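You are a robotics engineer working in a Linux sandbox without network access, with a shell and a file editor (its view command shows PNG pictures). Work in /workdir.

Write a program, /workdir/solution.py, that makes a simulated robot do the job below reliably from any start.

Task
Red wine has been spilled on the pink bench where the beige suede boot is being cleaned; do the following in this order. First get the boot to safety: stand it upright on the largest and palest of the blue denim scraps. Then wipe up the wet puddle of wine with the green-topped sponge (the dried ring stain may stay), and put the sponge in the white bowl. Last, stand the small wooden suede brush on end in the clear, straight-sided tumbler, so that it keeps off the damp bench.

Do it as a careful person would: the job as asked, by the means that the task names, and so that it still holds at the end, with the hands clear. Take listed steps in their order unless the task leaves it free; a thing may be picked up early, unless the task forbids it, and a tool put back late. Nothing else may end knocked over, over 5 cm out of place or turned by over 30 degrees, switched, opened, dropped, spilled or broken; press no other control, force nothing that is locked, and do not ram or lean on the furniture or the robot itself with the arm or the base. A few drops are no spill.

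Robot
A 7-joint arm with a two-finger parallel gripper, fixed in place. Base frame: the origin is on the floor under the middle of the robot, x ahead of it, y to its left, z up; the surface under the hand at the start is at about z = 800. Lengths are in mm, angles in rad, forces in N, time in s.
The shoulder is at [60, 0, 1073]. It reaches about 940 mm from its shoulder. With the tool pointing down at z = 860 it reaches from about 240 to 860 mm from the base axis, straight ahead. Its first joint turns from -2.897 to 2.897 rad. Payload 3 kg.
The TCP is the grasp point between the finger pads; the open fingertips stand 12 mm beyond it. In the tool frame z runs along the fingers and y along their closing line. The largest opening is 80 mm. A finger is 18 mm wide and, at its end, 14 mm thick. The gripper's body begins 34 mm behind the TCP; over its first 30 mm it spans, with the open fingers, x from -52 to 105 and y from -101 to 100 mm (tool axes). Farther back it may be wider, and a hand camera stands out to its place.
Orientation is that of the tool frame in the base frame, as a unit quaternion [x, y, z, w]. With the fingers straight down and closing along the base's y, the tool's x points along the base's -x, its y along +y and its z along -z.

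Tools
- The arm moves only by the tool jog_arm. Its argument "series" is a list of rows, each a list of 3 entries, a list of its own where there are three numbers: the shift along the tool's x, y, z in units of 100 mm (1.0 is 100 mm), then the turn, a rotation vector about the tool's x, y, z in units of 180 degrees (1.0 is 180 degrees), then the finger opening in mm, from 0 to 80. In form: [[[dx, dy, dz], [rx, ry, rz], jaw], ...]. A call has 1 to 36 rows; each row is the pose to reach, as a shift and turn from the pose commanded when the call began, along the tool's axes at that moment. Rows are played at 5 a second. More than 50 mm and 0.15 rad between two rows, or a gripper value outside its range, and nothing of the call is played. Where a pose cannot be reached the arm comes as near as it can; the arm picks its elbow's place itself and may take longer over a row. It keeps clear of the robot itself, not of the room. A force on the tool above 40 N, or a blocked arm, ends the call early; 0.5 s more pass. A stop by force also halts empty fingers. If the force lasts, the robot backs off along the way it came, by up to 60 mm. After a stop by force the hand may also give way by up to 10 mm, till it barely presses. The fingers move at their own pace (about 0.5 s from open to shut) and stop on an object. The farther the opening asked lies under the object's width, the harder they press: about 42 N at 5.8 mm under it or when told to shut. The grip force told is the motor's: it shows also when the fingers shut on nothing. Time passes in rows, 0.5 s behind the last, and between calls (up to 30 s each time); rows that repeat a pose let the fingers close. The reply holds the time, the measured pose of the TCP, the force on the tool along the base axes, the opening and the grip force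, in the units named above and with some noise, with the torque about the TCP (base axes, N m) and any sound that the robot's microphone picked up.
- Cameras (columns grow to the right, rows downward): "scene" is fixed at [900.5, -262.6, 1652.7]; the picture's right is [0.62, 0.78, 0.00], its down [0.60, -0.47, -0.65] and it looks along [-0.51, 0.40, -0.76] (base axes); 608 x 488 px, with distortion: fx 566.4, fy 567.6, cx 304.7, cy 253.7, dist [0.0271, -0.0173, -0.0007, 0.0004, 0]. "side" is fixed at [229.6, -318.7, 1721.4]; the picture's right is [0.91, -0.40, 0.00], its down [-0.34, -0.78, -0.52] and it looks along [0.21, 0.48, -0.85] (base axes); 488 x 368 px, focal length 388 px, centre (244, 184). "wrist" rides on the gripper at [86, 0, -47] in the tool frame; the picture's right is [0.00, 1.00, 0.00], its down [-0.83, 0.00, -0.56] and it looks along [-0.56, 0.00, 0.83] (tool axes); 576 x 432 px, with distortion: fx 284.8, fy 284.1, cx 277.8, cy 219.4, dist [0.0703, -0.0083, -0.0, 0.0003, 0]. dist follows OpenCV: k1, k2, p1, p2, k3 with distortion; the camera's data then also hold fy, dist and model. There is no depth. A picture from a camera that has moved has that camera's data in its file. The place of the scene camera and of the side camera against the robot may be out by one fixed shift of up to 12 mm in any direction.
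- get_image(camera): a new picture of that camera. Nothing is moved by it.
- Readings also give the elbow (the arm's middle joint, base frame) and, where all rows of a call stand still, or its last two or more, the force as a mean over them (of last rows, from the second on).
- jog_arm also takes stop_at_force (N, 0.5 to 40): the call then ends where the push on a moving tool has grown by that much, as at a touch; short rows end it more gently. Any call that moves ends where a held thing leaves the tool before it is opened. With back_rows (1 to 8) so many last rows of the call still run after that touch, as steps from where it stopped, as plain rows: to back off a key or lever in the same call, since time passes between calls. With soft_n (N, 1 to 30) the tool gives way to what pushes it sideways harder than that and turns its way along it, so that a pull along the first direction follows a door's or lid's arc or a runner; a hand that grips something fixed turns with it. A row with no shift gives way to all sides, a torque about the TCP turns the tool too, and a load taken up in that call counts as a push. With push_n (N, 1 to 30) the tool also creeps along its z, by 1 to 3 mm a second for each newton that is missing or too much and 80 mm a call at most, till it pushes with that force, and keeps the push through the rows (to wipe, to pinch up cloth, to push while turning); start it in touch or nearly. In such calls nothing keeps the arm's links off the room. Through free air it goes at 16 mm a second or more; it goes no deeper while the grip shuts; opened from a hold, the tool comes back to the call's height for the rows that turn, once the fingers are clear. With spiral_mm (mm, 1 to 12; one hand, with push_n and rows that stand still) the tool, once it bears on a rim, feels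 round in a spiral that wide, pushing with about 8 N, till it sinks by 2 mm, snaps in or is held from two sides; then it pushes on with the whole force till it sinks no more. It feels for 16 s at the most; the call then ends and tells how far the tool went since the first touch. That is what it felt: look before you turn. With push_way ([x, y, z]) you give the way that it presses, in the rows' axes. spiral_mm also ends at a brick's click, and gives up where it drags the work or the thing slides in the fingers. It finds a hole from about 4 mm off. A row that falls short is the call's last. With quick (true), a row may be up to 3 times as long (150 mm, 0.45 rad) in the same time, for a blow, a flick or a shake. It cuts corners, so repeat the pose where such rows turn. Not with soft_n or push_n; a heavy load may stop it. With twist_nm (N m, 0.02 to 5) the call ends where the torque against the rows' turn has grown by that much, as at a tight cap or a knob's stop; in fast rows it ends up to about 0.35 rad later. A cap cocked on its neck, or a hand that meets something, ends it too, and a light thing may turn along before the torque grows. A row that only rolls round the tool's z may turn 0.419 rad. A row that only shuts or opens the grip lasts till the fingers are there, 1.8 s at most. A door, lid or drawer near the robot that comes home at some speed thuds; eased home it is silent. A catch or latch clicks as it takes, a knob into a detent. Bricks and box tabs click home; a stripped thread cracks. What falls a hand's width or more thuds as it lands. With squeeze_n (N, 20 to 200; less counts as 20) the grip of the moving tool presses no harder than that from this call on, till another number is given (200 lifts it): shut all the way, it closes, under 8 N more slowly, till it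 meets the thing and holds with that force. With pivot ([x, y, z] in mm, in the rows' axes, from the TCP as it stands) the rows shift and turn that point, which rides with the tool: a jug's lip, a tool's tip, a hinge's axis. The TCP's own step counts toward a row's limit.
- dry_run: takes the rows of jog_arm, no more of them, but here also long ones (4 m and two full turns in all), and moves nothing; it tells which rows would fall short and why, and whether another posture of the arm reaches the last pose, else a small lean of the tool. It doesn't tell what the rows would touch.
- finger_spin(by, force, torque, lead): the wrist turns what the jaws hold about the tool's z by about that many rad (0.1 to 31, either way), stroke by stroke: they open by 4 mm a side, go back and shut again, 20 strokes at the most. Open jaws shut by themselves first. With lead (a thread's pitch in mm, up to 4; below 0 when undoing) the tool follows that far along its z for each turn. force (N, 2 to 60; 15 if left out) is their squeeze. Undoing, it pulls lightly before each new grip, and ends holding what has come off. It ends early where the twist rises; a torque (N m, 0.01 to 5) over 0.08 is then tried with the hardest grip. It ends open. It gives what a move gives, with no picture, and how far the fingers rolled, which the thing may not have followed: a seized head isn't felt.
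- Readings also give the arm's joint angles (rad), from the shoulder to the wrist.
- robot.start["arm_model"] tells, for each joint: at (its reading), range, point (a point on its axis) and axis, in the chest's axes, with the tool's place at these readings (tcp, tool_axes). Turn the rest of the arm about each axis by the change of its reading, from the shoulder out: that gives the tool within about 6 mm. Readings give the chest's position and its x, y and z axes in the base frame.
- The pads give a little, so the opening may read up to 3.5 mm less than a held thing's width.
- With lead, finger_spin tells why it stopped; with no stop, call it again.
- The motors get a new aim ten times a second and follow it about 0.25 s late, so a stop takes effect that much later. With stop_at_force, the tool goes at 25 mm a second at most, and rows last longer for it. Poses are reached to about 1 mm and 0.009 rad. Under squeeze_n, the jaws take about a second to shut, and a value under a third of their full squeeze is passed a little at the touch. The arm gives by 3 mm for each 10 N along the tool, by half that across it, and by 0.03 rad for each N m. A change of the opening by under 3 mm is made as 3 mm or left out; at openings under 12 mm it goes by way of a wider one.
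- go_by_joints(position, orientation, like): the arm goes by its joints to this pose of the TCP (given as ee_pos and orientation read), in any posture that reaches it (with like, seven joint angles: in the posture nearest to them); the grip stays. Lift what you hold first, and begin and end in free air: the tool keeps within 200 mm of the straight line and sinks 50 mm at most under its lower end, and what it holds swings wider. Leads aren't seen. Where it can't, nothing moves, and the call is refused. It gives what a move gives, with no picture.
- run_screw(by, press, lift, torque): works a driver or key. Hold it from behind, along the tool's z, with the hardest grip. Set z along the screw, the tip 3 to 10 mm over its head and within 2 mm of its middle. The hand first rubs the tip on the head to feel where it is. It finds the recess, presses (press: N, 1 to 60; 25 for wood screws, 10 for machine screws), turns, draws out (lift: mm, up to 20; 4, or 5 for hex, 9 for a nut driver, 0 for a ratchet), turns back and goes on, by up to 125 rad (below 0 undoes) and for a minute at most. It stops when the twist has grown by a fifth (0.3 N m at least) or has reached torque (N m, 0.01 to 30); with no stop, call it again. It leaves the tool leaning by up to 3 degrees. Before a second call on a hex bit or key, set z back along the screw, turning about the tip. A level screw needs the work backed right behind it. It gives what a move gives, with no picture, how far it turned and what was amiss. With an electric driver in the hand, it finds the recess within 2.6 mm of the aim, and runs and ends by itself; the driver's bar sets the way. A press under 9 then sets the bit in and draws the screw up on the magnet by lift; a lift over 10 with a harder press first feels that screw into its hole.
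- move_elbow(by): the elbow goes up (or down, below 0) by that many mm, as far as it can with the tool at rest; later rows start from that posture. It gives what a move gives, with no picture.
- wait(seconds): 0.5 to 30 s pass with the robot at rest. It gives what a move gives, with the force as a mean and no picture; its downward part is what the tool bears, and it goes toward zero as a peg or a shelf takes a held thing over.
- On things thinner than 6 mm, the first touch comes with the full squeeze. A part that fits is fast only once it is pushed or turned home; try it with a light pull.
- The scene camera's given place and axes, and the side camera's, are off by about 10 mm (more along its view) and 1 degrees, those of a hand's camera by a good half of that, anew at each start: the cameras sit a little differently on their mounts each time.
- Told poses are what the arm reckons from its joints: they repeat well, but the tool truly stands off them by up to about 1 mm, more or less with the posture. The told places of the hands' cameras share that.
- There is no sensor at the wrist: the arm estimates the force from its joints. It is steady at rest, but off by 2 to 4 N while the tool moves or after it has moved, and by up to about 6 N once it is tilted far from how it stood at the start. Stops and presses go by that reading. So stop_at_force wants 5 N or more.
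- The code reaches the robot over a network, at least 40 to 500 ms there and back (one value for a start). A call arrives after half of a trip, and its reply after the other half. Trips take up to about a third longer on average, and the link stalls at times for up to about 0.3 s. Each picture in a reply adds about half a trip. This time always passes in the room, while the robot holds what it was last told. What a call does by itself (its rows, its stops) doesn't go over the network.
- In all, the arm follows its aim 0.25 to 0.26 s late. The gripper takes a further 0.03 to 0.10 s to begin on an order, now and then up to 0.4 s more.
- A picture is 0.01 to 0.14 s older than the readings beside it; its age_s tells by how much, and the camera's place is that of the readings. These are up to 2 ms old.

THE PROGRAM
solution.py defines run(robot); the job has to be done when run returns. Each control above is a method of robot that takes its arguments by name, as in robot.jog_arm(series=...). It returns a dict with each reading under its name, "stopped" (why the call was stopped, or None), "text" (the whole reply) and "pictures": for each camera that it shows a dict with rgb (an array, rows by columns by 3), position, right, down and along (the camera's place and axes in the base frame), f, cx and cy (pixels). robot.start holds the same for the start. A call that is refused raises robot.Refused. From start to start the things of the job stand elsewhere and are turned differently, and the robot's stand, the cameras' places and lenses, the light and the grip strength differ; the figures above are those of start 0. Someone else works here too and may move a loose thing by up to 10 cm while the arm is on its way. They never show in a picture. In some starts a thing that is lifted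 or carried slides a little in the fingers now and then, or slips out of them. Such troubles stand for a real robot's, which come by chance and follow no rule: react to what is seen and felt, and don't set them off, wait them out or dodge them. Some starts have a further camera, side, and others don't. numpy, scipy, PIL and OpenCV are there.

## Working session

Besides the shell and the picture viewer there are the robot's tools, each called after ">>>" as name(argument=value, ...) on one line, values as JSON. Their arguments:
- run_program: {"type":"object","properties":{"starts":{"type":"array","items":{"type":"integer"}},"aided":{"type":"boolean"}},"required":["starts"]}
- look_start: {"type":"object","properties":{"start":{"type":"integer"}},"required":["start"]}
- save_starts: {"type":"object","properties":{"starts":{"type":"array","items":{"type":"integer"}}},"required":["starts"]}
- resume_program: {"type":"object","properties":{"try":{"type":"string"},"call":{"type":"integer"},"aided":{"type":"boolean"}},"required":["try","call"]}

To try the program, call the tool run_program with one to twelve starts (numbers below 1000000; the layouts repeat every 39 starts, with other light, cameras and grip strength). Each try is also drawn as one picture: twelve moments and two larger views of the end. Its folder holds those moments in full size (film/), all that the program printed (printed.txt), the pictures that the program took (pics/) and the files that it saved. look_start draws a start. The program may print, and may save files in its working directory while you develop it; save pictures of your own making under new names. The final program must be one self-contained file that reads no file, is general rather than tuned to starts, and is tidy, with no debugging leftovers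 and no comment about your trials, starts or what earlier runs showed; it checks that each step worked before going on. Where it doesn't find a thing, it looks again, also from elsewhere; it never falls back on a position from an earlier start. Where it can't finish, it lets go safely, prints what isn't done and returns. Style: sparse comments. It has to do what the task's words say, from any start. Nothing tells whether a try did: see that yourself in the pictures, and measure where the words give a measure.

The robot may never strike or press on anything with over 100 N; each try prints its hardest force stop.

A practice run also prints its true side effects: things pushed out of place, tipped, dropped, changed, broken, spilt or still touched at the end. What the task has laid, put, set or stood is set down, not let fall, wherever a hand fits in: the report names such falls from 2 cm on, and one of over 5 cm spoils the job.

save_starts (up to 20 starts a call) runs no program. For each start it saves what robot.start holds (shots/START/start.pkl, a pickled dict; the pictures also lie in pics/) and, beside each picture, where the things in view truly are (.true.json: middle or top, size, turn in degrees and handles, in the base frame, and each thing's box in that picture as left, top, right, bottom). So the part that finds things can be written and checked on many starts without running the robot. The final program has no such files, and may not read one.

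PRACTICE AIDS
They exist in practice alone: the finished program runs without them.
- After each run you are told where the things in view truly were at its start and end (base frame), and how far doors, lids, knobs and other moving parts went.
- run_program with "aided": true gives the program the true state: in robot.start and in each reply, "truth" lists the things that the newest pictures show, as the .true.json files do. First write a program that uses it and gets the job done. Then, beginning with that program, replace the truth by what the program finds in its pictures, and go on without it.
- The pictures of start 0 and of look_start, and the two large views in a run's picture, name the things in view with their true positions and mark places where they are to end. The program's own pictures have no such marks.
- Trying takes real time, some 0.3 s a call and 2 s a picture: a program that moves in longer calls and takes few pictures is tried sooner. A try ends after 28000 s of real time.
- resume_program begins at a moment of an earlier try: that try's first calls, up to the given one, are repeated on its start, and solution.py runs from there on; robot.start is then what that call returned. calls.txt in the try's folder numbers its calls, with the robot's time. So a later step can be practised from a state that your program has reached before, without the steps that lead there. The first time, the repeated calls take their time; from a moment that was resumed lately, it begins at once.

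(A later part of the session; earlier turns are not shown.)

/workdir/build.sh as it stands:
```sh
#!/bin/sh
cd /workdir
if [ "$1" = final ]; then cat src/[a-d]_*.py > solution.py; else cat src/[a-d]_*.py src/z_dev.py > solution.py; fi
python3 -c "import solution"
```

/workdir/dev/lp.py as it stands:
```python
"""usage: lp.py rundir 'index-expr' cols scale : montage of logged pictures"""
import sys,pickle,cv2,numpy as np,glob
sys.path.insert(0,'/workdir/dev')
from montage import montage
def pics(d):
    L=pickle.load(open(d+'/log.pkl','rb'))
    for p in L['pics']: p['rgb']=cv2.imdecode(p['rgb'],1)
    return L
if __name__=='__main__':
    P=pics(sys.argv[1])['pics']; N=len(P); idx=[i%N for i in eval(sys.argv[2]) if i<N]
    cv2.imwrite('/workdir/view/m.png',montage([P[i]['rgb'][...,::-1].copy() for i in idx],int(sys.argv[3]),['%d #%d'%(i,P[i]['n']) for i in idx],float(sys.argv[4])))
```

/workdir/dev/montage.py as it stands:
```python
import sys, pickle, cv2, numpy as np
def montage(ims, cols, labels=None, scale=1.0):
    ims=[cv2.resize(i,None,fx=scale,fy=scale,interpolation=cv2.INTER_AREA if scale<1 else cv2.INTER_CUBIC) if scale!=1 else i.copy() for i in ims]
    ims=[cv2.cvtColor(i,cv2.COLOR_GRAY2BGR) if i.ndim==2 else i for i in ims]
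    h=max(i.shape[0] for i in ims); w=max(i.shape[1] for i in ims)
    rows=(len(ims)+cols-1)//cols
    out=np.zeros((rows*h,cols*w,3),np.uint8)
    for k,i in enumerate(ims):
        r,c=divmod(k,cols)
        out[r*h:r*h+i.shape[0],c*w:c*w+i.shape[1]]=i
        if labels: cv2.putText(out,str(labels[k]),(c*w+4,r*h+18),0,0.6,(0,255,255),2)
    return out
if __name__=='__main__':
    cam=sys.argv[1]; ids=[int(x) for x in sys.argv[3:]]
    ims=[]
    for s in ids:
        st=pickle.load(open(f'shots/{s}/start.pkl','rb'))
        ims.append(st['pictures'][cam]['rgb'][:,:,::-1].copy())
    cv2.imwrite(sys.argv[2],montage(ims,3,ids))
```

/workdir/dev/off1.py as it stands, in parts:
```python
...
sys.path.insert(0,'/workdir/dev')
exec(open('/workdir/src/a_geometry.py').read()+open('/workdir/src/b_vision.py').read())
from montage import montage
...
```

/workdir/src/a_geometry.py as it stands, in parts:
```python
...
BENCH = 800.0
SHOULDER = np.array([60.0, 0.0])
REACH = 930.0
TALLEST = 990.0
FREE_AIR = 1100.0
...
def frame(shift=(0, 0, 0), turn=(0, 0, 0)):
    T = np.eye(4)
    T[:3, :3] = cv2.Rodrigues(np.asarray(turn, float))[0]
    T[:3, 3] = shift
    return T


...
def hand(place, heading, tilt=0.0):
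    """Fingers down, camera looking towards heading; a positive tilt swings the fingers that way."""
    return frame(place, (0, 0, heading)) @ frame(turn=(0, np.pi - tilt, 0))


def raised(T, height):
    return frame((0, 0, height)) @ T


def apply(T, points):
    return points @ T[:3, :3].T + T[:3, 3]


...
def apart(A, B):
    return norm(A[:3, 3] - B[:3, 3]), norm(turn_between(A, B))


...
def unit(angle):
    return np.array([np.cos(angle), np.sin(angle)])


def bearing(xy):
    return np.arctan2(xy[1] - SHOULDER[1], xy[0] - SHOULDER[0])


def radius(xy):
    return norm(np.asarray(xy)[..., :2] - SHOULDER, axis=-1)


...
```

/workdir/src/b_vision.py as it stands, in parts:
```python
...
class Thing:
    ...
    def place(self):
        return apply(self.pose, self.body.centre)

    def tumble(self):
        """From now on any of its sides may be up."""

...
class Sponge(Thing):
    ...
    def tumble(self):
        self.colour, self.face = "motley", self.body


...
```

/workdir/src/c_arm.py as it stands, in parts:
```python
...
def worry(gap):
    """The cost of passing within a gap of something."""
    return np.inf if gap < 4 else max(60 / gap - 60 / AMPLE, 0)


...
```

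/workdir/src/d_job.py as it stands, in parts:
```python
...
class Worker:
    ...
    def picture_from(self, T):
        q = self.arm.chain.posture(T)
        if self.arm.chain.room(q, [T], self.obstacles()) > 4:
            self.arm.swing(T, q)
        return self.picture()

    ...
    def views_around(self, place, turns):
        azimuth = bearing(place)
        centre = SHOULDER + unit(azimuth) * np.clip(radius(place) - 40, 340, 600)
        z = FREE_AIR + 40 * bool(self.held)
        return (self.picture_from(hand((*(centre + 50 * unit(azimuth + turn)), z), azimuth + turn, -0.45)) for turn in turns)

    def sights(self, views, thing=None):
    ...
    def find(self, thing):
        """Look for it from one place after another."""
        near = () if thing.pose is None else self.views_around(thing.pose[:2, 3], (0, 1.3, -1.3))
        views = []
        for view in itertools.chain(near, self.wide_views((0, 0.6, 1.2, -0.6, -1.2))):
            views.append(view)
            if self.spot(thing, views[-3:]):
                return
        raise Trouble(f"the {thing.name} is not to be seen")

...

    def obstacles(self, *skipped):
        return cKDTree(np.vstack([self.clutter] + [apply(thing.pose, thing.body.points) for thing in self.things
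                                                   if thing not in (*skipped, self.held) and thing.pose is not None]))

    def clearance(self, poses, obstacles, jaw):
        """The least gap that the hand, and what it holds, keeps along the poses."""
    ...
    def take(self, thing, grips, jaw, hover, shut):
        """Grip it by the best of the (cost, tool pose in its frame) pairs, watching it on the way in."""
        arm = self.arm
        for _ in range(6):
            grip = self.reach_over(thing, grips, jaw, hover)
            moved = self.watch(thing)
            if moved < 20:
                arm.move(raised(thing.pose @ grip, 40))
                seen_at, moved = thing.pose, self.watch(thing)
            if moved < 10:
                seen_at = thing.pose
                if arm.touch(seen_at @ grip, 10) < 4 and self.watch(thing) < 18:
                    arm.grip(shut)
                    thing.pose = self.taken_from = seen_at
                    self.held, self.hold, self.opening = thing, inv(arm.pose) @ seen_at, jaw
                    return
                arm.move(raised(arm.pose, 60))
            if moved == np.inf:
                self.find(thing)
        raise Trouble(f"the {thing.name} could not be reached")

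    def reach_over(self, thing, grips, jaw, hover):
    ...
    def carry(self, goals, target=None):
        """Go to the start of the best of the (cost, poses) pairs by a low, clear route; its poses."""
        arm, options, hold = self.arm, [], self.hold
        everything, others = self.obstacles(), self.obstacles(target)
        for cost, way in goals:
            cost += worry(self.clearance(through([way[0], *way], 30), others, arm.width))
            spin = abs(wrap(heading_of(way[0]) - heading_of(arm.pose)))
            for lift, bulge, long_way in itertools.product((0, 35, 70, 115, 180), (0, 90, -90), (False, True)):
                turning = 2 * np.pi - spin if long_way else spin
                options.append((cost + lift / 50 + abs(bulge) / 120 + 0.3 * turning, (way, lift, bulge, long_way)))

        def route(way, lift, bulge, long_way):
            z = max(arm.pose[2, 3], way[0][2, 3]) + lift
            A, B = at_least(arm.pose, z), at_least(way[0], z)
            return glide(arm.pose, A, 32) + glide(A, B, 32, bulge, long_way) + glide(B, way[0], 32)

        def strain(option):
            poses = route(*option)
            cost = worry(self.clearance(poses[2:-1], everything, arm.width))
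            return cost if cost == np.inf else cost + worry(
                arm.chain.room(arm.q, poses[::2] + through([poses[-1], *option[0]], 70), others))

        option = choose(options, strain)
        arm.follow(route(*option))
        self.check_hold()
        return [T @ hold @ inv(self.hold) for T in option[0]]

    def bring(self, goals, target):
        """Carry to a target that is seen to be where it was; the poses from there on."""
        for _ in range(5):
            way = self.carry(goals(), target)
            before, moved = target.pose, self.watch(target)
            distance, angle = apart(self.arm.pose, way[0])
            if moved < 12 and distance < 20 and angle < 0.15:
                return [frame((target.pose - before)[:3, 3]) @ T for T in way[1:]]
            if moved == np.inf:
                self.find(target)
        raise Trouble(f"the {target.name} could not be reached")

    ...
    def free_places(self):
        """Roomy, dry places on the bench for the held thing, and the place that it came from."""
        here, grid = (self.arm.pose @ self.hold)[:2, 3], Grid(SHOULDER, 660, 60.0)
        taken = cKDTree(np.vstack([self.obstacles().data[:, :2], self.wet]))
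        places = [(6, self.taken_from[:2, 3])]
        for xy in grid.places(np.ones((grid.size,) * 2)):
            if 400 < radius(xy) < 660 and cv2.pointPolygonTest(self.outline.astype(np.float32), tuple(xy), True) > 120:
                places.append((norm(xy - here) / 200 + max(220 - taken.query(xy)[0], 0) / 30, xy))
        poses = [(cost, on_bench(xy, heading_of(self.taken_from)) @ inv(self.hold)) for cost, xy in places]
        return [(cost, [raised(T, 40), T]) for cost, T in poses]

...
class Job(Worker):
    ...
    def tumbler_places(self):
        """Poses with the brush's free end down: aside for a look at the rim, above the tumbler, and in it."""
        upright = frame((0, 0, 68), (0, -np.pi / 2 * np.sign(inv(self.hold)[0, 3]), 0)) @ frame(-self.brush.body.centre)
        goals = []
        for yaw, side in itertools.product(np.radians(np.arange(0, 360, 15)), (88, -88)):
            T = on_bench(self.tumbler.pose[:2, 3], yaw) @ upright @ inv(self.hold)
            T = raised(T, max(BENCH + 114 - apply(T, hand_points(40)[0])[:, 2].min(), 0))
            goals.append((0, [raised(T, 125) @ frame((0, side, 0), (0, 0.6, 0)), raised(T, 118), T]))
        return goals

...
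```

```bash
cd /workdir && python3 - <<'E'
p='src/a_geometry.py'; s=open(p).read()
s=s.replace('''REACH = 930.0
''','''CAMERA = np.array([86.0, 0.0, -47.0])
REACH = 930.0
''')
open(p,'w').write(s)
p='src/d_job.py'; s=open(p).read()
def rep(a,b):
    global s
    assert s.count(a)==1,a
    s=s.replace(a,b)
rep('''        azimuth = bearing(place)
        centre = SHOULDER + unit(azimuth) * np.clip(radius(place) - 40, 340, 600)
        z = FREE_AIR + 40 * bool(self.held)
        return (self.picture_from(hand((*(centre + 50 * unit(azimuth + turn)), z), azimuth + turn, -0.45)) for turn in turns)
''','''        """Pictures from near above; a held thing is kept to one side of the place."""
        centre = SHOULDER + unit(bearing(place)) * np.clip(radius(place) - 40, 340, 600)
        for turn in turns:
            aside = (50, np.copysign(130, -turn), 40) if self.held else (50, 0, 0)
            yield self.picture_from(frame((*centre, FREE_AIR), (0, 0, bearing(place) + turn)) @ hand(aside, 0, -0.45))
''')
rep('''    def obstacles(self, *skipped):
''','''    def inland(self, place):
        return cv2.pointPolygonTest(self.outline.astype(np.float32), tuple(place[:2]), True)

    def obstacles(self, *skipped):
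''')
rep('''cv2.pointPolygonTest(self.outline.astype(np.float32), tuple(xy), True) > 120''','''self.inland(xy) > 120''')
rep('''            for lift, bulge, long_way in itertools.product((0, 35, 70, 115, 180), (0, 90, -90), (False, True)):
                turning = 2 * np.pi - spin if long_way else spin
                options.append((cost + lift / 50 + abs(bulge) / 120 + 0.3 * turning, (way, lift, bulge, long_way)))
''','''            climb = way[0][2, 3] - arm.pose[2, 3]
            lifts = [0, 35, 70, 115, 180] + [lift - climb for lift in (15, 70) if lift < climb - 40]
            for lift, bulge, long_way in itertools.product(lifts, (0, 90, -90), (False, True)):
                effort = max(lift / 50, lift / 200) + abs(bulge) / 120 + 0.3 * abs(2 * np.pi * long_way - spin)
                options.append((cost + effort, (way, lift, bulge, long_way)))
''')
rep('''            cost = worry(self.clearance(poses[2:-1], everything, arm.width))
''','''            cost = worry(self.clearance(poses[2:-1], everything, arm.width))
            cost += np.mean([max(110 - self.inland((T @ hold)[:, 3]), 0) for T in poses]) / 40
''')
rep('''        for _ in range(5):
            way = self.carry(goals(), target)
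''','''        blind = []
        for _ in range(5):
            way = self.carry([(cost + 3 * sum(apart(poses[0], T)[0] < 90 for T in blind), poses)
                              for cost, poses in goals()], target)
''')
rep('''            if moved == np.inf:
                self.find(target)
''','''            if moved == np.inf:
                blind.append(way[0])
                self.find(target)
''')
rep('''            if moved == np.inf:
                self.find(thing)
''','''            if moved == np.inf:
                grips = [(cost + 2 * (other is grip), other) for cost, other in grips]
                self.find(thing)
''')
rep('''        """Poses with the brush's free end down: aside for a look at the rim, above the tumbler, and in it."""
''','''        """Poses with the brush's free end down: aside, where the rim shows against bare bench; above it; in it."""
''')
rep('''        goals = []
        for yaw, side in itertools.product(np.radians(np.arange(0, 360, 15)), (88, -88)):
''','''        rim, others, goals = apply(self.tumbler.pose, self.tumbler.face.centre), self.obstacles(self.tumbler), []
        for yaw, side in itertools.product(np.radians(np.arange(0, 360, 15)), (88, -88)):
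''')
rep('''            goals.append((0, [raised(T, 125) @ frame((0, side, 0), (0, 0.6, 0)), raised(T, 118), T]))
''','''            look = raised(T, 125) @ frame((0, side, 0), (0, 0.6, 0))
            ray = rim - apply(look, CAMERA)
            behind = rim + ray * (BENCH - rim[2]) / ray[2]
            cost = max(60 - self.inland(behind), 0) / 15 + max(50 - others.query(behind)[0], 0) / 30
            goals.append((cost, [look, raised(T, 118), T]))
''')
rep('''        """Look for it from one place after another."""
''','''        """Look for it from one place after another."""
        if thing.pose is not None:
            thing.tumble()
''')
open(p,'w').write(s)
E
./build.sh; grep -n "" runs/015_start35/trace.txt | awk '$2>45 && $2<125' | grep -v "pic\|truth" | cut -c1-150; python3 dev/lp.py runs/015_start35 'range(14,30)' 4 0.6
```

```text
57:  46.1   #32 go_ 0 [ 193  601 1100] h147 t25 F [-0.7, -0.7, 0.0] w 52.40 0.10 q [ 1.4  0.3  0.1  1.6 -0.4  1.5 -1. ] 
59:  49.9   #34 go_ 0 [ 285  572 1100] h-1 t25 F [-0.2, -0.6, -0.4] w 52.40 0.10 q [ 1.1  0.3 -0.   1.6  0.4  1.5  1. ] 
61:  49.9 spot boot True <273.6 703.8 800.0 0.0 0.0 5.6> err [-0.4 -0.2] yaw 0 m 0.99 cpu 0.0
62:  49.9 spot pale denim scrap True <278.2 704.6 800.0 0.0 0.0 48.7> err [2.2 0.6] yaw  m 0.99 cpu 0.0
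63:  49.9 boot_stands True cpu 0.2
64:  49.9    choose 54 evals 1 cost 9.37 strain 0.37 <0.0 0.0 24.0 166.8 2.5 25.2> 0 cpu 0.0
65:  56.0   #36 go_ 0 [ 166  546 1100] h-125 t0 F [0.1, 0.0, 0.4] w 52.40 0.00 q [ 1.2  0.   0.2  2.   0.   1.2 -2.7] 
66:  57.9   #37 jog 6 [166 546 954] h-126 t20 F [-0.6, -1.0, 1.0] w 80.20 0.00 q [ 1.2  0.1  0.2  2.3 -0.6  0.6 -2.2] 
67:  57.9 reach_over sponge cpu 0.0
69:  57.9 spot sponge True <168.1 548.6 800.0 0.0 0.0 54.1> err [2.1 1.6] yaw  m 0.95 cpu 0.0
70:  57.9 watch sponge 3.24 cpu 0.1
71:  59.4   #39 jog 3 [168 549 864] h-125 t20 F [-0.8, -1.5, 0.3] w 80.20 0.00 q [ 1.2  0.3  0.2  2.3 -0.8  0.5 -2. ] 
73:  59.4 spot sponge True <167.6 549.4 800.0 0.0 0.0 54.3> err [1.6 2.4] yaw  m 0.90 cpu 0.0
74:  59.4 watch sponge 1.10 cpu 0.1
75:  62.5   #41 jog 11 stop_at_force=10 [168 549 824] h-125 t20 F [-1.4, -0.6, 2.2] w 79.80 0.10 q [ 1.3  0.4  0.1  2.2 -0.9  0.4 -1.9] 
77:  62.5 spot sponge True <169.4 548.1 800.0 0.0 0.0 53.7> err [3.4 1.1] yaw  m 0.94 cpu 0.0
78:  62.5 watch sponge 2.68 cpu 0.1
79:  64.4   #43 jog 3 [168 549 824] h-125 t20 F [-0.9, -0.2, 2.6] w 34.60 9.50 q [ 1.3  0.4  0.1  2.2 -0.9  0.4 -1.9] 
80:  65.4   #44 jog 2 [168 548 848] h-125 t20 F [-0.6, -0.2, -0.1] w 34.60 8.20 q [ 1.3  0.4  0.1  2.2 -0.8  0.5 -2. ] 
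83:  65.4 check_hold sponge off [-0. -4. -2.] tilt None w 34.60 <-6.7 -1.1 23.0 -178.0 -5.4 -26.4> cpu 0.1
84:  65.4    choose 720 evals 37 cost 8.81 strain 2.82 0 90 False cpu 0.5
85:  70.8   #46 jog 14 [236 406 849] h-71 t17 F [-0.6, 0.0, -0.1] w 34.60 8.20 q [-0.2  0.4  1.1  2.7 -0.8  0.2 -3.4] 
88:  70.8 check_hold sponge off [ 3. -3. -3.] tilt None w 34.60 <-6.7 -1.1 23.0 -178.0 -5.4 -26.4> cpu 0.1
89:  70.8 carry cpu 0.8
90:  72.6   #48 jog 3 [236 406 822] h-71 t16 F [0.2, 0.6, 5.2] w 34.60 9.50 q [ 0.   0.5  0.9  2.6 -1.   0.1 -3.3] 
92:  80.4   #49 jog 36 [205 435 818] h-71 t16 F [-3.4, -0.5, 3.1] w 34.60 9.60 q [ 0.2  0.5  0.8  2.6 -1.   0.1 -3.1] 
94:  83.1   #50 jog 10 [168 424 819] h-71 t16 F [3.9, 1.4, 5.7] w 35.00 10.40 q [ 0.3  0.4  0.7  2.6 -1.1  0.  -3. ] 
96:  84.1   #51 jog 2 [166 423 846] h-71 t16 F [0.2, 0.2, -1.6] w 34.60 8.40 q [ 0.1  0.4  1.   2.7 -0.9  0.1 -3.1] 
99:  84.1 check_hold sponge off [ 2. -2. -1.] tilt None w 34.60 <-6.7 -1.1 23.0 -178.0 -5.4 -26.4> cpu 0.1
100:  84.1    choose 240 evals 22 cost 0.94 strain 0.45 0 0 False cpu 0.2
101:  91.8   #53 jog 33 [186 492 970] h130 t17 F [-1.1, -0.5, -1.0] w 34.60 8.60 q [-1.  -0.2  2.4  2.2 -0.1  1.1 -0.8] 
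103:  93.4   #54 jog 5 [189 500 970] h108 t17 F [-1.3, -1.3, -0.3] w 34.60 8.40 q [-1.  -0.2  2.3  2.1  0.   1.1 -0.6] 
106:  93.4 check_hold sponge off [-3.  2. -2.] tilt None w 34.60 <-6.7 -1.1 23.0 -178.0 -5.4 -26.4> cpu 0.1
107:  93.4 carry cpu 0.3
109:  93.4 look_for_wine 35 cpu 0.3
110:  93.4    choose 720 evals 64 cost 28.71 strain 1.61 0 0 False cpu 1.2
111: 100.4   #57 jog 19 [216 414 849] h-176 t16 F [-1.1, -0.6, 0.3] w 34.60 8.90 q [-1.1 -0.2  2.3  2.6 -0.4  0.3 -1.5] 
114: 100.4 check_hold sponge off [-3. -2. -2.] tilt None w 34.60 <-6.7 -1.1 23.0 -178.0 -5.4 -26.4> cpu 0.1
115: 100.4 carry cpu 1.3
116: 101.9   #59 jog 3 [216 414 822] h-176 t17 F [-1.6, -1.8, 4.7] w 35.00 9.50 q [-1.1 -0.3  2.4  2.6 -0.4  0.2 -1.5] 
118: 105.3   #60 jog 14 [216 444 819] h-176 t17 F [-1.2, -5.8, 8.8] w 35.30 10.20 q [-1.2 -0.4  2.5  2.5 -0.3  0.3 -1.6] 
120: 106.3   #61 jog 2 [216 445 845] h-176 t17 F [-0.2, -1.0, -1.2] w 34.60 9.50 q [-1.1 -0.3  2.4  2.5 -0.3  0.3 -1.6] 
123: 106.3 check_hold sponge off [-3. -2. -1.] tilt None w 34.60 <-6.7 -1.1 23.0 -178.0 -5.4 -26.4> cpu 0.1
124: 106.3    choose 240 evals 17 cost 0.00 strain 1.15 0 0 False cpu 0.2
125: 109.0   #63 jog 8 [134 419 970] h-176 t17 F [0.2, -0.1, -0.9] w 34.60 8.50 q [-1.   0.3  2.4  2.6 -0.7  0.8 -1.2] 
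128: 109.0 check_hold sponge off [-3. -2. -2.] tilt None w 34.60 <-6.7 -1.1 23.0 -178.0 -5.4 -26.4> cpu 0.1
129: 109.0 carry cpu 0.2
131: 109.0 look_for_wine 0 cpu 0.3
132: 109.0 wipe cpu 5.0
133: 109.0    choose 1080 evals 14 cost 0.47 strain 0.46 0 0 False cpu 0.2
134: 114.5   #66 jog 20 [ -6 648 911] h93 t17 F [0.4, -1.5, 0.1] w 34.60 9.20 q [-1.  -0.8  2.4  1.5  0.5  1.4 -0.2] 
137: 114.5 check_hold sponge off [-1.  3. -2.] tilt None w 34.60 <-6.7 -1.1 23.0 -178.0 -5.4 -26.4> cpu 0.1
138: 114.5 carry cpu 0.3
140: 114.5 spot bowl True <-7.4 646.4 800.0 0.0 0.0 0.0> err [-0.4 -1.6] yaw  m 1.00 cpu 0.0
141: 114.5 watch bowl 1.94 cpu 0.1
142: 116.2   #69 jog 3 [ -8 647 862] h93 t16 F [-0.7, -0.8, -1.0] w 34.60 8.40 q [-0.9 -0.9  2.4  1.5  0.5  1.3 -0.3] 
144: 118.0   #70 jog 6 stop_at_force=6 [ -8 647 839] h93 t16 F [0.3, 0.4, 0.6] w 34.60 8.70 q [-1.  -0.9  2.5  1.5  0.5  1.3 -0.3] 
146: 118.0 lower 1.26 cpu 0.0
147: 119.5   #71 jog 3 [ -8 647 838] h93 t16 F [-0.2, -0.1, -1.0] w 69.50 0.00 q [-1.  -0.9  2.5  1.5  0.5  1.3 -0.2] 
148: 120.9   #72 jog 4 [ -7 647 969] h93 t16 F [0.0, -0.4, -1.5] w 69.50 0.10 q [-0.9 -0.7  2.4  1.4  0.4  1.5 -0.2] 
149: 120.9 bowl_sponge cpu 0.4
150: 122.0   #73 jog 2 [  -7  646 1009] h93 t16 F [0.2, -0.9, -1.0] w 69.50 0.10 q [-0.9 -0.7  2.4  1.4  0.4  1.6 -0.2] 
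151: 123.2   #74 jog 3 [  -7  647 1100] h93 t0 F [-1.1, -1.7, 0.2] w 69.50 0.10 q [-0.8 -0.4  2.3  1.6  0.3  1.3 -0.1] 
```

View /workdir/view/m.png

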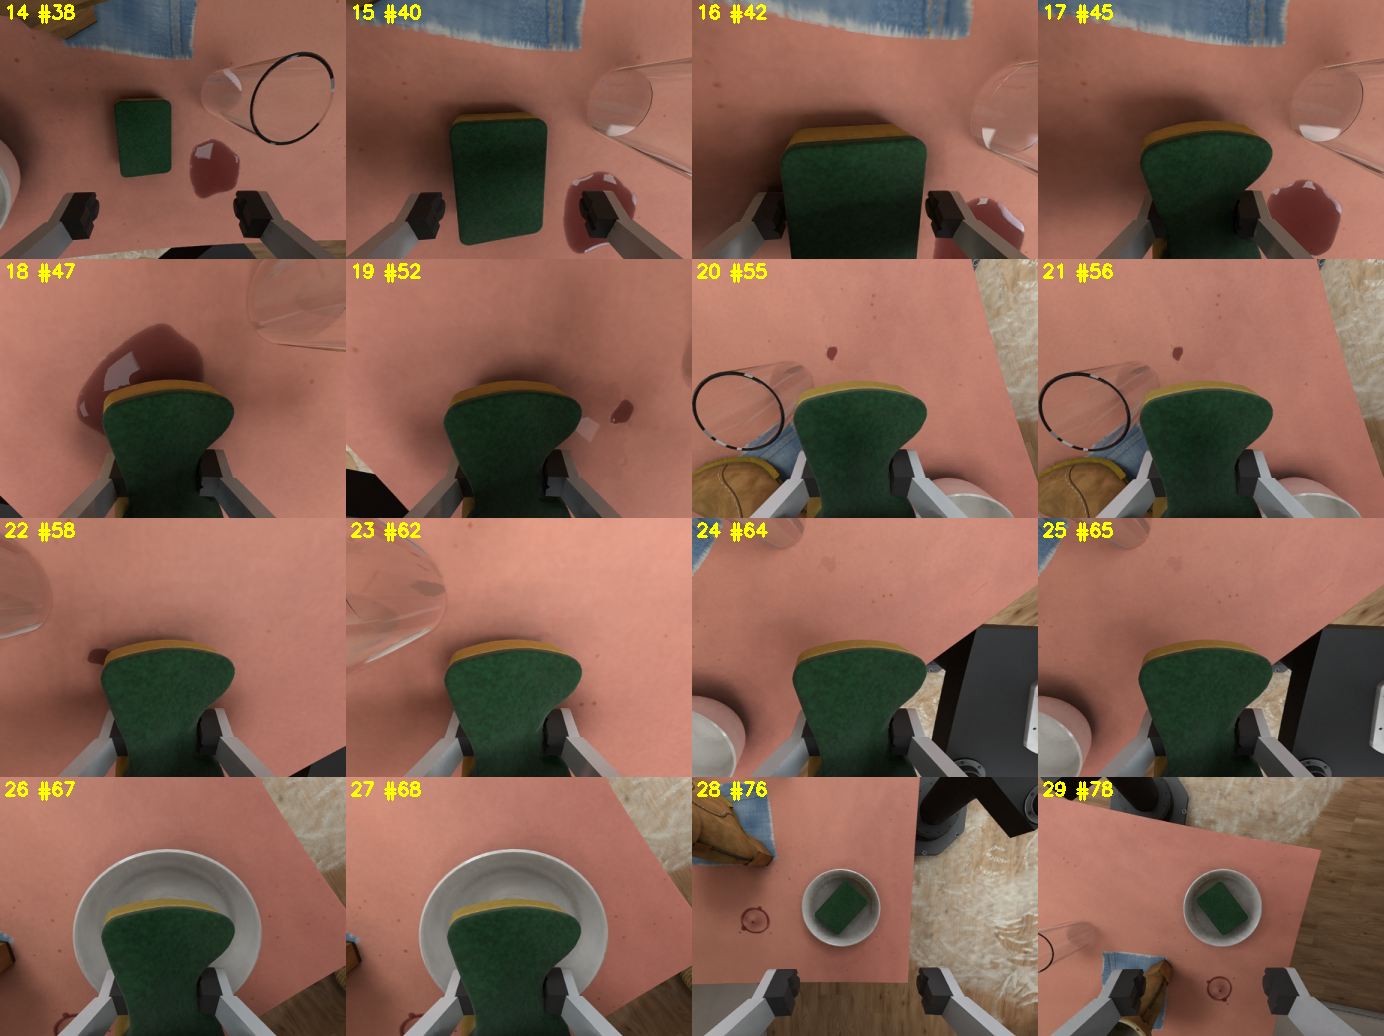

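>>> run_program(starts=[532,31,78,79,80,81,82,83,84,85,86,87], aided=true)

```text
start 532: the program ran to its end; ended at 203 s after 104 calls; force stops 0; side effects: none; picture: runs/016_start532/film.png
truly, at the start (base frame, mm): suede boot middle [481.0, 459.0, 894.0], turned 136.0 degrees; pale denim scrap middle [311.0, 598.0, 801.0], its own corners [[311.0, 475.0, 801.0], [428.0, 620.0, 802.0], [314.0, 715.0, 801.0], [196.0, 570.0, 801.0]], 100% lying open; sponge middle [18.0, 456.0, 816.0]; white bowl middle [52.0, 709.0, 831.0], turned 135.0 degrees; suede brush middle [468.0, 65.0, 816.0], turned -106.0 degrees; tumbler middle [144.0, 262.0, 855.0], turned -162.0 degrees
truly, at the end (base frame, mm): suede boot middle [310.0, 596.0, 895.0], turned 98.0 degrees; pale denim scrap middle [309.0, 600.0, 801.0], its own corners [[309.0, 477.0, 801.0], [427.0, 623.0, 802.0], [313.0, 718.0, 801.0], [195.0, 573.0, 801.0]], 100% lying open; sponge middle [51.0, 711.0, 833.0]; white bowl middle [52.0, 709.0, 831.0], turned 135.0 degrees; suede brush middle [143.0, 261.0, 869.0], turned 104.0 degrees; tumbler middle [144.0, 262.0, 855.0], turned -162.0 degrees; wine glass middle [233.0, 884.0, 902.0], turned 45.0 degrees; small spray bottle trigger middle [414.0, 839.0, 980.0], turned to -0.0 degrees (shut 0.0, open 20.0); wine bottle middle [330.0, 967.0, 949.0], turned -45.0 degrees
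truly, parts that move: small spray bottle trigger turns from 0 (shut) to 20 (open) degrees: -0 at the start, -0 to -0 on the way, -0 at the end; shoe care drawer slides from 0 (shut) to 340 (open) mm: 0 at the start, 0 to 0 on the way, 0 at the end

start 31: the program ran to its end; ended at 174 s after 104 calls; force stops 0; side effects: none; picture: runs/016_start31/film.png
truly, at the start (base frame, mm): suede boot middle [507.0, 395.0, 894.0], turned 23.0 degrees; pale denim scrap middle [275.0, 704.0, 801.0], its own corners [[275.0, 581.0, 801.0], [392.0, 726.0, 802.0], [279.0, 821.0, 801.0], [161.0, 676.0, 801.0]], 100% lying open; sponge middle [70.0, 573.0, 816.0]; white bowl middle [16.0, 759.0, 831.0], turned 127.0 degrees; suede brush middle [443.0, 76.0, 816.0], turned 40.0 degrees; tumbler middle [258.0, 247.0, 855.0], turned 77.0 degrees
truly, at the end (base frame, mm): suede boot middle [273.0, 704.0, 895.0], turned 22.0 degrees; pale denim scrap middle [276.0, 704.0, 801.0], its own corners [[276.0, 582.0, 801.0], [393.0, 727.0, 802.0], [280.0, 822.0, 801.0], [162.0, 677.0, 801.0]], 100% lying open; sponge middle [15.0, 760.0, 833.0]; white bowl middle [16.0, 759.0, 831.0], turned 127.0 degrees; suede brush middle [252.0, 247.0, 869.0], turned -180.0 degrees; tumbler middle [258.0, 247.0, 855.0], turned 77.0 degrees; wine glass middle [198.0, 990.0, 902.0], turned 45.0 degrees
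truly, parts that move: small spray bottle trigger turns from 0 (shut) to 20 (open) degrees: -0 at the start, -0 to -0 on the way, -0 at the end

start 78: the program ran to its end; ended at 163 s after 105 calls; force stops 0; side effects: none; picture: runs/016_start78/film.png
truly, at the start (base frame, mm): suede boot middle [676.0, -34.0, 894.0], turned -176.0 degrees; pale denim scrap middle [692.0, 303.0, 801.0], its own corners [[605.0, 216.0, 801.0], [791.0, 236.0, 802.0], [778.0, 384.0, 801.0], [592.0, 364.0, 801.0]], 100% lying open; sponge middle [456.0, 326.0, 816.0]; white bowl middle [381.0, 511.0, 831.0], turned 94.0 degrees; suede brush middle [382.0, -128.0, 816.0], turned 126.0 degrees; tumbler middle [349.0, -5.0, 855.0], turned 108.0 degrees
truly, at the end (base frame, mm): suede boot middle [692.0, 302.0, 895.0], turned 141.0 degrees; pale denim scrap middle [693.0, 303.0, 801.0], its own corners [[607.0, 216.0, 801.0], [792.0, 237.0, 802.0], [778.0, 384.0, 801.0], [592.0, 363.0, 801.0]], 100% lying open; sponge middle [382.0, 512.0, 833.0]; white bowl middle [381.0, 511.0, 831.0], turned 94.0 degrees; suede brush middle [346.0, 1.0, 869.0], turned -60.0 degrees; tumbler middle [349.0, -5.0, 855.0], turned 108.0 degrees
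truly, parts that move: small spray bottle trigger turns from 0 (shut) to 20 (open) degrees: -0 at the start, -0 to -0 on the way, -0 at the end

start 79: the program ran to its end; ended at 165 s after 104 calls; force stops 0; side effects: none; picture: runs/016_start79/film.png
truly, at the start (base frame, mm): suede boot middle [675.0, -105.0, 894.0], turned -113.0 degrees; pale denim scrap middle [642.0, 203.0, 801.0], its own corners [[555.0, 116.0, 801.0], [741.0, 136.0, 802.0], [728.0, 284.0, 801.0], [542.0, 264.0, 801.0]], 100% lying open; sponge middle [304.0, 336.0, 816.0]; white bowl middle [499.0, 438.0, 831.0], turned -111.0 degrees; suede brush middle [506.0, -18.0, 816.0], turned -80.0 degrees; tumbler middle [495.0, -215.0, 855.0], turned -52.0 degrees
truly, at the end (base frame, mm): suede boot middle [641.0, 205.0, 895.0], turned -129.0 degrees; pale denim scrap middle [642.0, 203.0, 801.0], its own corners [[555.0, 116.0, 801.0], [741.0, 136.0, 802.0], [728.0, 283.0, 801.0], [542.0, 264.0, 801.0]], 100% lying open; sponge middle [500.0, 440.0, 833.0]; white bowl middle [499.0, 438.0, 831.0], turned -111.0 degrees; suede brush middle [495.0, -209.0, 869.0], turned -61.0 degrees; tumbler middle [495.0, -215.0, 855.0], turned -52.0 degrees; wine glass middle [790.0, 460.0, 902.0], turned 0.0 degrees
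truly, parts that move: small spray bottle trigger turns from 0 (shut) to 20 (open) degrees: -0 at the start, -0 to -0 on the way, -0 at the end

start 80: the program ran to its end; ended at 161 s after 103 calls; force stops 0; side effects: none; picture: runs/016_start80/film.png
truly, at the start (base frame, mm): suede boot middle [413.0, 519.0, 894.0], turned -147.0 degrees; pale denim scrap middle [311.0, 668.0, 801.0], its own corners [[311.0, 546.0, 801.0], [428.0, 691.0, 802.0], [314.0, 786.0, 801.0], [197.0, 641.0, 801.0]], 100% lying open; sponge middle [95.0, 484.0, 816.0]; white bowl middle [135.0, 783.0, 831.0], turned -147.0 degrees; suede brush middle [457.0, 123.0, 816.0], turned -176.0 degrees; tumbler middle [474.0, 276.0, 855.0], turned -167.0 degrees
truly, at the end (base frame, mm): suede boot middle [309.0, 669.0, 895.0], turned -173.0 degrees; pale denim scrap middle [311.0, 668.0, 801.0], its own corners [[311.0, 545.0, 801.0], [428.0, 691.0, 802.0], [314.0, 786.0, 801.0], [197.0, 640.0, 801.0]], 100% lying open; sponge middle [134.0, 784.0, 833.0]; white bowl middle [135.0, 783.0, 831.0], turned -147.0 degrees; suede brush middle [477.0, 281.0, 869.0], turned -120.0 degrees; tumbler middle [474.0, 276.0, 855.0], turned -167.0 degrees; wine glass middle [234.0, 955.0, 902.0], turned 45.0 degrees; shoe care drawer middle [203.0, 533.0, 673.0], slid to 0.0 (shut 0.0, open 340.0)
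truly, parts that move: small spray bottle trigger turns from 0 (shut) to 20 (open) degrees: -0 at the start, -0 to -0 on the way, -0 at the end; shoe care drawer slides from 0 (shut) to 340 (open) mm: 0 at the start, 0 to 0 on the way, 0 at the end; craft drawer slides from 0 (shut) to 340 (open) mm: 0 at the start, 0 to 0 on the way, 0 at the end

start 81: the program ran to its end; ended at 181 s after 110 calls; force stops 0; side effects: none; picture: runs/016_start81/film.png
truly, at the start (base frame, mm): suede boot middle [670.0, -63.0, 894.0], turned -108.0 degrees; pale denim scrap middle [642.0, 253.0, 801.0], its own corners [[555.0, 166.0, 801.0], [741.0, 186.0, 802.0], [728.0, 334.0, 801.0], [542.0, 314.0, 801.0]], 100% lying open; sponge middle [485.0, 194.0, 816.0]; white bowl middle [347.0, 415.0, 831.0], turned -132.0 degrees; suede brush middle [414.0, -217.0, 816.0], turned 59.0 degrees; tumbler middle [306.0, -119.0, 855.0], turned -179.0 degrees
truly, at the end (base frame, mm): suede boot middle [646.0, 252.0, 895.0], turned 141.0 degrees; pale denim scrap middle [643.0, 253.0, 801.0], its own corners [[556.0, 166.0, 801.0], [741.0, 186.0, 802.0], [728.0, 334.0, 801.0], [542.0, 314.0, 801.0]], 100% lying open; sponge middle [348.0, 415.0, 833.0]; white bowl middle [347.0, 415.0, 831.0], turned -132.0 degrees; suede brush middle [306.0, -119.0, 869.0], turned 134.0 degrees; tumbler middle [306.0, -119.0, 855.0], turned -179.0 degrees
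truly, parts that move: small spray bottle trigger turns from 0 (shut) to 20 (open) degrees: -0 at the start, -0 to -0 on the way, -0 at the end; shoe care drawer slides from 0 (shut) to 340 (open) mm: 0 at the start, 0 to 0 on the way, 0 at the end

start 82: the program ran to its end; ended at 198 s after 119 calls; force stops 0; side effects: none; picture: runs/016_start82/film.png
truly, at the start (base frame, mm): suede boot middle [696.0, 23.0, 894.0], turned 24.0 degrees; pale denim scrap middle [692.0, 303.0, 801.0], its own corners [[605.0, 216.0, 801.0], [791.0, 236.0, 802.0], [778.0, 384.0, 801.0], [592.0, 364.0, 801.0]], 100% lying open; sponge middle [353.0, 253.0, 816.0]; white bowl middle [407.0, 520.0, 831.0], turned 99.0 degrees; suede brush middle [463.0, -259.0, 816.0], turned 112.0 degrees; tumbler middle [353.0, -81.0, 855.0], turned 100.0 degrees
truly, at the end (base frame, mm): suede boot middle [691.0, 302.0, 895.0], turned 36.0 degrees; pale denim scrap middle [692.0, 303.0, 801.0], its own corners [[605.0, 217.0, 801.0], [791.0, 236.0, 802.0], [778.0, 384.0, 801.0], [592.0, 365.0, 801.0]], 100% lying open; sponge middle [408.0, 520.0, 833.0]; white bowl middle [407.0, 520.0, 831.0], turned 99.0 degrees; suede brush middle [353.0, -82.0, 869.0], turned 60.0 degrees; tumbler middle [353.0, -81.0, 855.0], turned 100.0 degrees
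truly, parts that move: small spray bottle trigger turns from 0 (shut) to 20 (open) degrees: -0 at the start, -0 to -0 on the way, -0 at the end; shoe care drawer slides from 0 (shut) to 340 (open) mm: 0 at the start, 0 to 0 on the way, 0 at the end; craft drawer slides from 0 (shut) to 340 (open) mm: 0 at the start, 0 to 0 on the way, 0 at the end

start 83: the program ran to its end; ended at 156 s after 107 calls; force stops 0; side effects: none; picture: runs/016_start83/film.png
truly, at the start (base frame, mm): suede boot middle [789.0, -75.0, 894.0], turned -95.0 degrees; pale denim scrap middle [742.0, 303.0, 801.0], its own corners [[655.0, 216.0, 801.0], [841.0, 236.0, 802.0], [828.0, 384.0, 801.0], [642.0, 364.0, 801.0]], 100% lying open; sponge middle [550.0, 275.0, 816.0]; white bowl middle [521.0, 594.0, 831.0], turned -5.0 degrees; suede brush middle [396.0, 37.0, 816.0], turned -168.0 degrees; tumbler middle [611.0, 46.0, 855.0], turned -122.0 degrees
truly, at the end (base frame, mm): suede boot middle [741.0, 305.0, 895.0], turned -130.0 degrees; pale denim scrap middle [742.0, 303.0, 801.0], its own corners [[655.0, 217.0, 801.0], [841.0, 235.0, 802.0], [828.0, 383.0, 801.0], [642.0, 365.0, 801.0]], 100% lying open; sponge middle [521.0, 594.0, 833.0]; white bowl middle [521.0, 594.0, 831.0], turned -5.0 degrees; suede brush middle [616.0, 50.0, 869.0], turned -151.0 degrees; tumbler middle [611.0, 46.0, 855.0], turned -122.0 degrees

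start 84: the program ran to its end; ended at 290 s after 173 calls; force stops 0; side effects: none; picture: runs/016_start84/film.png
truly, at the start (base frame, mm): suede boot middle [608.0, 505.0, 894.0], turned 154.0 degrees; pale denim scrap middle [381.0, 668.0, 801.0], its own corners [[381.0, 546.0, 801.0], [499.0, 691.0, 802.0], [385.0, 786.0, 801.0], [267.0, 641.0, 801.0]], 100% lying open; sponge middle [270.0, 521.0, 816.0]; white bowl middle [21.0, 615.0, 831.0], turned 97.0 degrees; suede brush middle [435.0, 419.0, 816.0], turned -22.0 degrees; tumbler middle [474.0, 88.0, 855.0], turned 123.0 degrees
truly, at the end (base frame, mm): suede boot middle [382.0, 669.0, 895.0], turned -172.0 degrees; pale denim scrap middle [382.0, 668.0, 801.0], its own corners [[381.0, 545.0, 801.0], [499.0, 690.0, 802.0], [385.0, 785.0, 801.0], [267.0, 640.0, 801.0]], 100% lying open; sponge middle [24.0, 615.0, 833.0]; white bowl middle [21.0, 615.0, 831.0], turned 97.0 degrees; suede brush middle [475.0, 88.0, 869.0], turned 75.0 degrees; tumbler middle [474.0, 88.0, 855.0], turned 123.0 degrees
truly, parts that move: shoe care drawer slides from 0 (shut) to 340 (open) mm: 0 at the start, 0 to 0 on the way, 0 at the end; small spray bottle trigger turns from 0 (shut) to 20 (open) degrees: -0 at the start, -0 to -0 on the way, -0 at the end

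start 85: the program ran to its end; ended at 189 s after 128 calls; force stops 0; side effects: none; picture: runs/016_start85/film.png
truly, at the start (base frame, mm): suede boot middle [595.0, 479.0, 894.0], turned 48.0 degrees; pale denim scrap middle [346.0, 704.0, 801.0], its own corners [[346.0, 581.0, 801.0], [463.0, 726.0, 802.0], [349.0, 821.0, 801.0], [232.0, 676.0, 801.0]], 100% lying open; sponge middle [154.0, 568.0, 816.0]; white bowl middle [37.0, 689.0, 831.0], turned 53.0 degrees; suede brush middle [581.0, 178.0, 816.0], turned -44.0 degrees; tumbler middle [450.0, 305.0, 855.0], turned -136.0 degrees
truly, at the end (base frame, mm): suede boot middle [345.0, 703.0, 895.0], turned 4.0 degrees; pale denim scrap middle [346.0, 704.0, 801.0], its own corners [[345.0, 581.0, 801.0], [463.0, 726.0, 802.0], [350.0, 822.0, 801.0], [232.0, 677.0, 801.0]], 100% lying open; sponge middle [37.0, 690.0, 833.0]; white bowl middle [37.0, 689.0, 831.0], turned 53.0 degrees; suede brush middle [453.0, 311.0, 869.0], turned 60.0 degrees; tumbler middle [450.0, 305.0, 855.0], turned -136.0 degrees
truly, parts that move: shoe care drawer slides from 0 (shut) to 340 (open) mm: 0 at the start, 0 to 0 on the way, 0 at the end; small spray bottle trigger turns from 0 (shut) to 20 (open) degrees: -0 at the start, -0 to -0 on the way, -0 at the end; craft drawer slides from 0 (shut) to 340 (open) mm: 0 at the start, 0 to 0 on the way, 0 at the end

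start 86: the program ran to its end; ended at 174 s after 104 calls; force stops 0; side effects: none; picture: runs/016_start86/film.png
truly, at the start (base frame, mm): suede boot middle [638.0, -27.0, 894.0], turned 176.0 degrees; pale denim scrap middle [642.0, 303.0, 801.0], its own corners [[555.0, 216.0, 801.0], [741.0, 236.0, 802.0], [728.0, 384.0, 801.0], [542.0, 364.0, 801.0]], 100% lying open; sponge middle [390.0, 342.0, 816.0]; white bowl middle [465.0, 530.0, 831.0], turned 160.0 degrees; suede brush middle [382.0, -249.0, 816.0], turned 155.0 degrees; tumbler middle [301.0, -102.0, 855.0], turned 93.0 degrees
truly, at the end (base frame, mm): suede boot middle [643.0, 303.0, 895.0], turned 142.0 degrees; pale denim scrap middle [642.0, 303.0, 801.0], its own corners [[556.0, 216.0, 801.0], [741.0, 236.0, 802.0], [727.0, 384.0, 801.0], [542.0, 364.0, 801.0]], 100% lying open; sponge middle [466.0, 530.0, 833.0]; white bowl middle [465.0, 530.0, 831.0], turned 160.0 degrees; suede brush middle [296.0, -99.0, 869.0], turned -56.0 degrees; tumbler middle [301.0, -102.0, 855.0], turned 93.0 degrees; wine glass middle [790.0, 560.0, 902.0], turned 0.0 degrees; small spray bottle trigger middle [888.0, 400.0, 980.0], turned to -0.0 degrees (shut 0.0, open 20.0); wine bottle cap middle [919.0, 550.0, 1087.0], turned -90.0 degrees
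truly, parts that move: small spray bottle trigger turns from 0 (shut) to 20 (open) degrees: -0 at the start, -0 to -0 on the way, -0 at the end

start 87: the program ran to its end; ended at 310 s after 162 calls; force stops 0; side effects: none; picture: runs/016_start87/film.png
truly, at the start (base frame, mm): suede boot middle [441.0, -506.0, 894.0], turned 24.0 degrees; pale denim scrap middle [633.0, -275.0, 801.0], its own corners [[510.0, -275.0, 801.0], [656.0, -392.0, 802.0], [751.0, -278.0, 801.0], [605.0, -161.0, 801.0]], 100% lying open; sponge middle [708.0, -174.0, 816.0]; white bowl middle [639.0, 106.0, 831.0], turned -46.0 degrees; suede brush middle [164.0, -484.0, 816.0], turned -112.0 degrees; tumbler middle [303.0, -319.0, 855.0], turned 148.0 degrees
truly, at the end (base frame, mm): suede boot middle [630.0, -285.0, 895.0], turned -7.0 degrees; pale denim scrap middle [635.0, -275.0, 801.0], its own corners [[512.0, -275.0, 801.0], [657.0, -392.0, 802.0], [752.0, -279.0, 801.0], [607.0, -161.0, 801.0]], 100% lying open; sponge middle [640.0, 109.0, 833.0]; white bowl middle [639.0, 106.0, 831.0], turned -46.0 degrees; suede brush middle [303.0, -313.0, 869.0], turned -105.0 degrees; tumbler middle [303.0, -319.0, 855.0], turned 148.0 degrees; wine glass middle [919.0, -198.0, 902.0], turned -45.0 degrees
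truly, parts that move: small spray bottle trigger turns from 0 (shut) to 20 (open) degrees: -0 at the start, -0 to -0 on the way, -0 at the end
```

```bash
cd /workdir && python3 dev/sum.py 016 | awk '/^==/{n=0} n++<16'
```

```text
== 016_start31 layout 31  173.2 
== 016_start78 layout 0  163.0 
   110.2    choose 2016 evals 415 cost 1.61 strain 4.18 35 0 False cpu 5.5
   128.1 carry cpu 6.1
== 016_start79 layout 1  164.8 
   56.1 spot sponge True <302.1 327.7 800.0 0.0 0.0 91.2> err [-1.9 -8.3] yaw  m 1.00
   59.9    choose 720 evals 314 cost 2.61 strain 8.23 0 0 False cpu 5.6
   71.2 carry cpu 6.0
   83.9    choose 336 evals 334 cost 0.20 strain 9.28 -53.50 0 False cpu 5.4
   94.9 carry cpu 5.5
== 016_start80 layout 2  160.9 
   83.5 look_for_wine 4
== 016_start81 layout 3  180.8 
   71.5 carry cpu 5.6
   113.1 watch brush 52.13
== 016_start82 layout 4  197.3 
   46.6 spot pale denim scrap True <700.3 303.1 800.0 0.0 0.0 9.5> err [8.3 0.1] yaw  m 0.90
   122.6 spot tumbler False <354.0 -81.0 800.0 0.0 0.0 0.0> err [1. 0.] yaw  m 0.43
   122.6 watch tumbler inf
   130.1    choose 1440 evals 256 cost 3.63 strain 1.89 0 0 False cpu 4.0
   143.4 carry cpu 4.7
   143.4 spot tumbler False <353.0 -80.5 800.0 0.0 0.0 0.0> err [0.  0.5] yaw  m 0.54
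   143.4 watch tumbler inf
   149.7    choose 1440 evals 265 cost 2.94 strain 3.82 0 -90 False cpu 4.5
   161.2 carry cpu 5.1
   191.6 spot pale denim scrap True <700.3 302.6 800.0 0.0 0.0 9.1> err [ 8.3 -0.4] yaw  m 0.81
== 016_start83 layout 5  156.1 
== 016_start84 layout 6  289.9 
   35.6 !! stand_boot Trouble stopped in row 3: the held thing left the tool; the commanded pose is now the measured one
   39.1 let_go
   53.5 boot_stands False
   69.9   #46 jog 11 [ 510  579 1011] h80 t4 F [0.5, 0.0, 0.5] w 0.00 31.50 stopped in row 6: the held thing left the tool; the commanded pose is  stopped in row 6=the held 
   69.9 !! carry Trouble stopped in row 6: the held thing left the tool; the commanded pose is now the measured one
   69.9 !! stand_boot Trouble stopped in row 6: the held thing left the tool; the commanded pose is now the measured one
   73.2 let_go
   88.4 boot_stands False
   138.2    choose 720 evals 4 cost 6.25 strain 0.23 0 0 False
   211.3 !! carry Trouble stopped in row 14: the held thing left the tool; the commanded pose is now the measured one
   211.3 !! stand_brush Trouble stopped in row 14: the held thing left the tool; the commanded pose is now the measured one
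   215.8 let_go
   229.4 brush_in_tumbler False
== 016_start85 layout 7  189.0 
   100.2    choose 36 evals 7 cost 11.48 strain 0.05 <-49.0 0.0 20.0 168.5 -0.0 63.4> 0
   116.9 !! carry Trouble stopped in row 4: the held thing left the tool; the commanded pose is now the measured one
   116.9 !! stand_brush Trouble stopped in row 4: the held thing left the tool; the commanded pose is now the measured one
   121.8 let_go
   133.7 brush_in_tumbler False
   133.7    choose 36 evals 7 cost 5.33 strain 0.04 <-49.0 0.0 20.0 176.4 -0.0 35.8> 0
== 016_start86 layout 8  173.2 
== 016_start87 layout 9  309.4 
   59.9    choose 54 evals 2 cost 6.23 strain 0.04 <0.0 0.0 24.0 -167.7 -1.7 16.8> 0
   70.1 spot sponge True <715.7 -151.6 800.0 0.0 0.0 131.6> err [ 7.7 22.4] yaw  m 0.77
   70.1 watch sponge 22.04
   73.7 watch sponge 24.82
   73.7    choose 54 evals 1 cost 5.51 strain 0.00 <0.0 0.0 24.0 -167.7 -1.7 16.8> 0
   82.0 spot sponge False <705.7 -169.5 800.0 0.0 0.0 129.9> err [-2.3  4.5] yaw  m 0.23
   82.0 watch sponge inf
   84.0    choose 54 evals 1 cost 5.21 strain 0.03 <0.0 0.0 24.0 -167.7 -1.7 16.8> 0
   91.4 spot sponge False <705.2 -170.1 800.0 0.0 0.0 130.6> err [-2.8  3.9] yaw  m 0.24
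   91.4 watch sponge inf
   93.5    choose 54 evals 1 cost 5.48 strain 0.03 <0.0 0.0 24.0 -167.7 -1.7 16.8> 0
   100.9 spot sponge False <705.4 -169.9 800.0 0.0 0.0 130.2> err [-2.6  4.1] yaw  m 0.15
   100.9 watch sponge inf
   103.0    choose 54 evals 1 cost 5.34 strain 0.03 <0.0 0.0 24.0 -167.7 -1.7 16.8> 0
   110.4 spot sponge False <705.7 -169.9 800.0 0.0 0.0 130.1> err [-2.3  4.1] yaw  m 0.21
== 016_start532 layout 25  202.2 
   42.6 lower 13.90
   66.8    choose 720 evals 250 cost 5.62 strain 11.96 70 0 False cpu 3.9
   80.5 carry cpu 4.4
   138.9    choose 2016 evals 407 cost 1.83 strain 4.08 -139.66 90 True cpu 7.2
   159.3 carry cpu 7.8
   195.6 spot pale denim scrap True <317.2 593.3 800.0 0.0 0.0 46.8> err [ 8.2 -6.7] yaw  m 0.84
```

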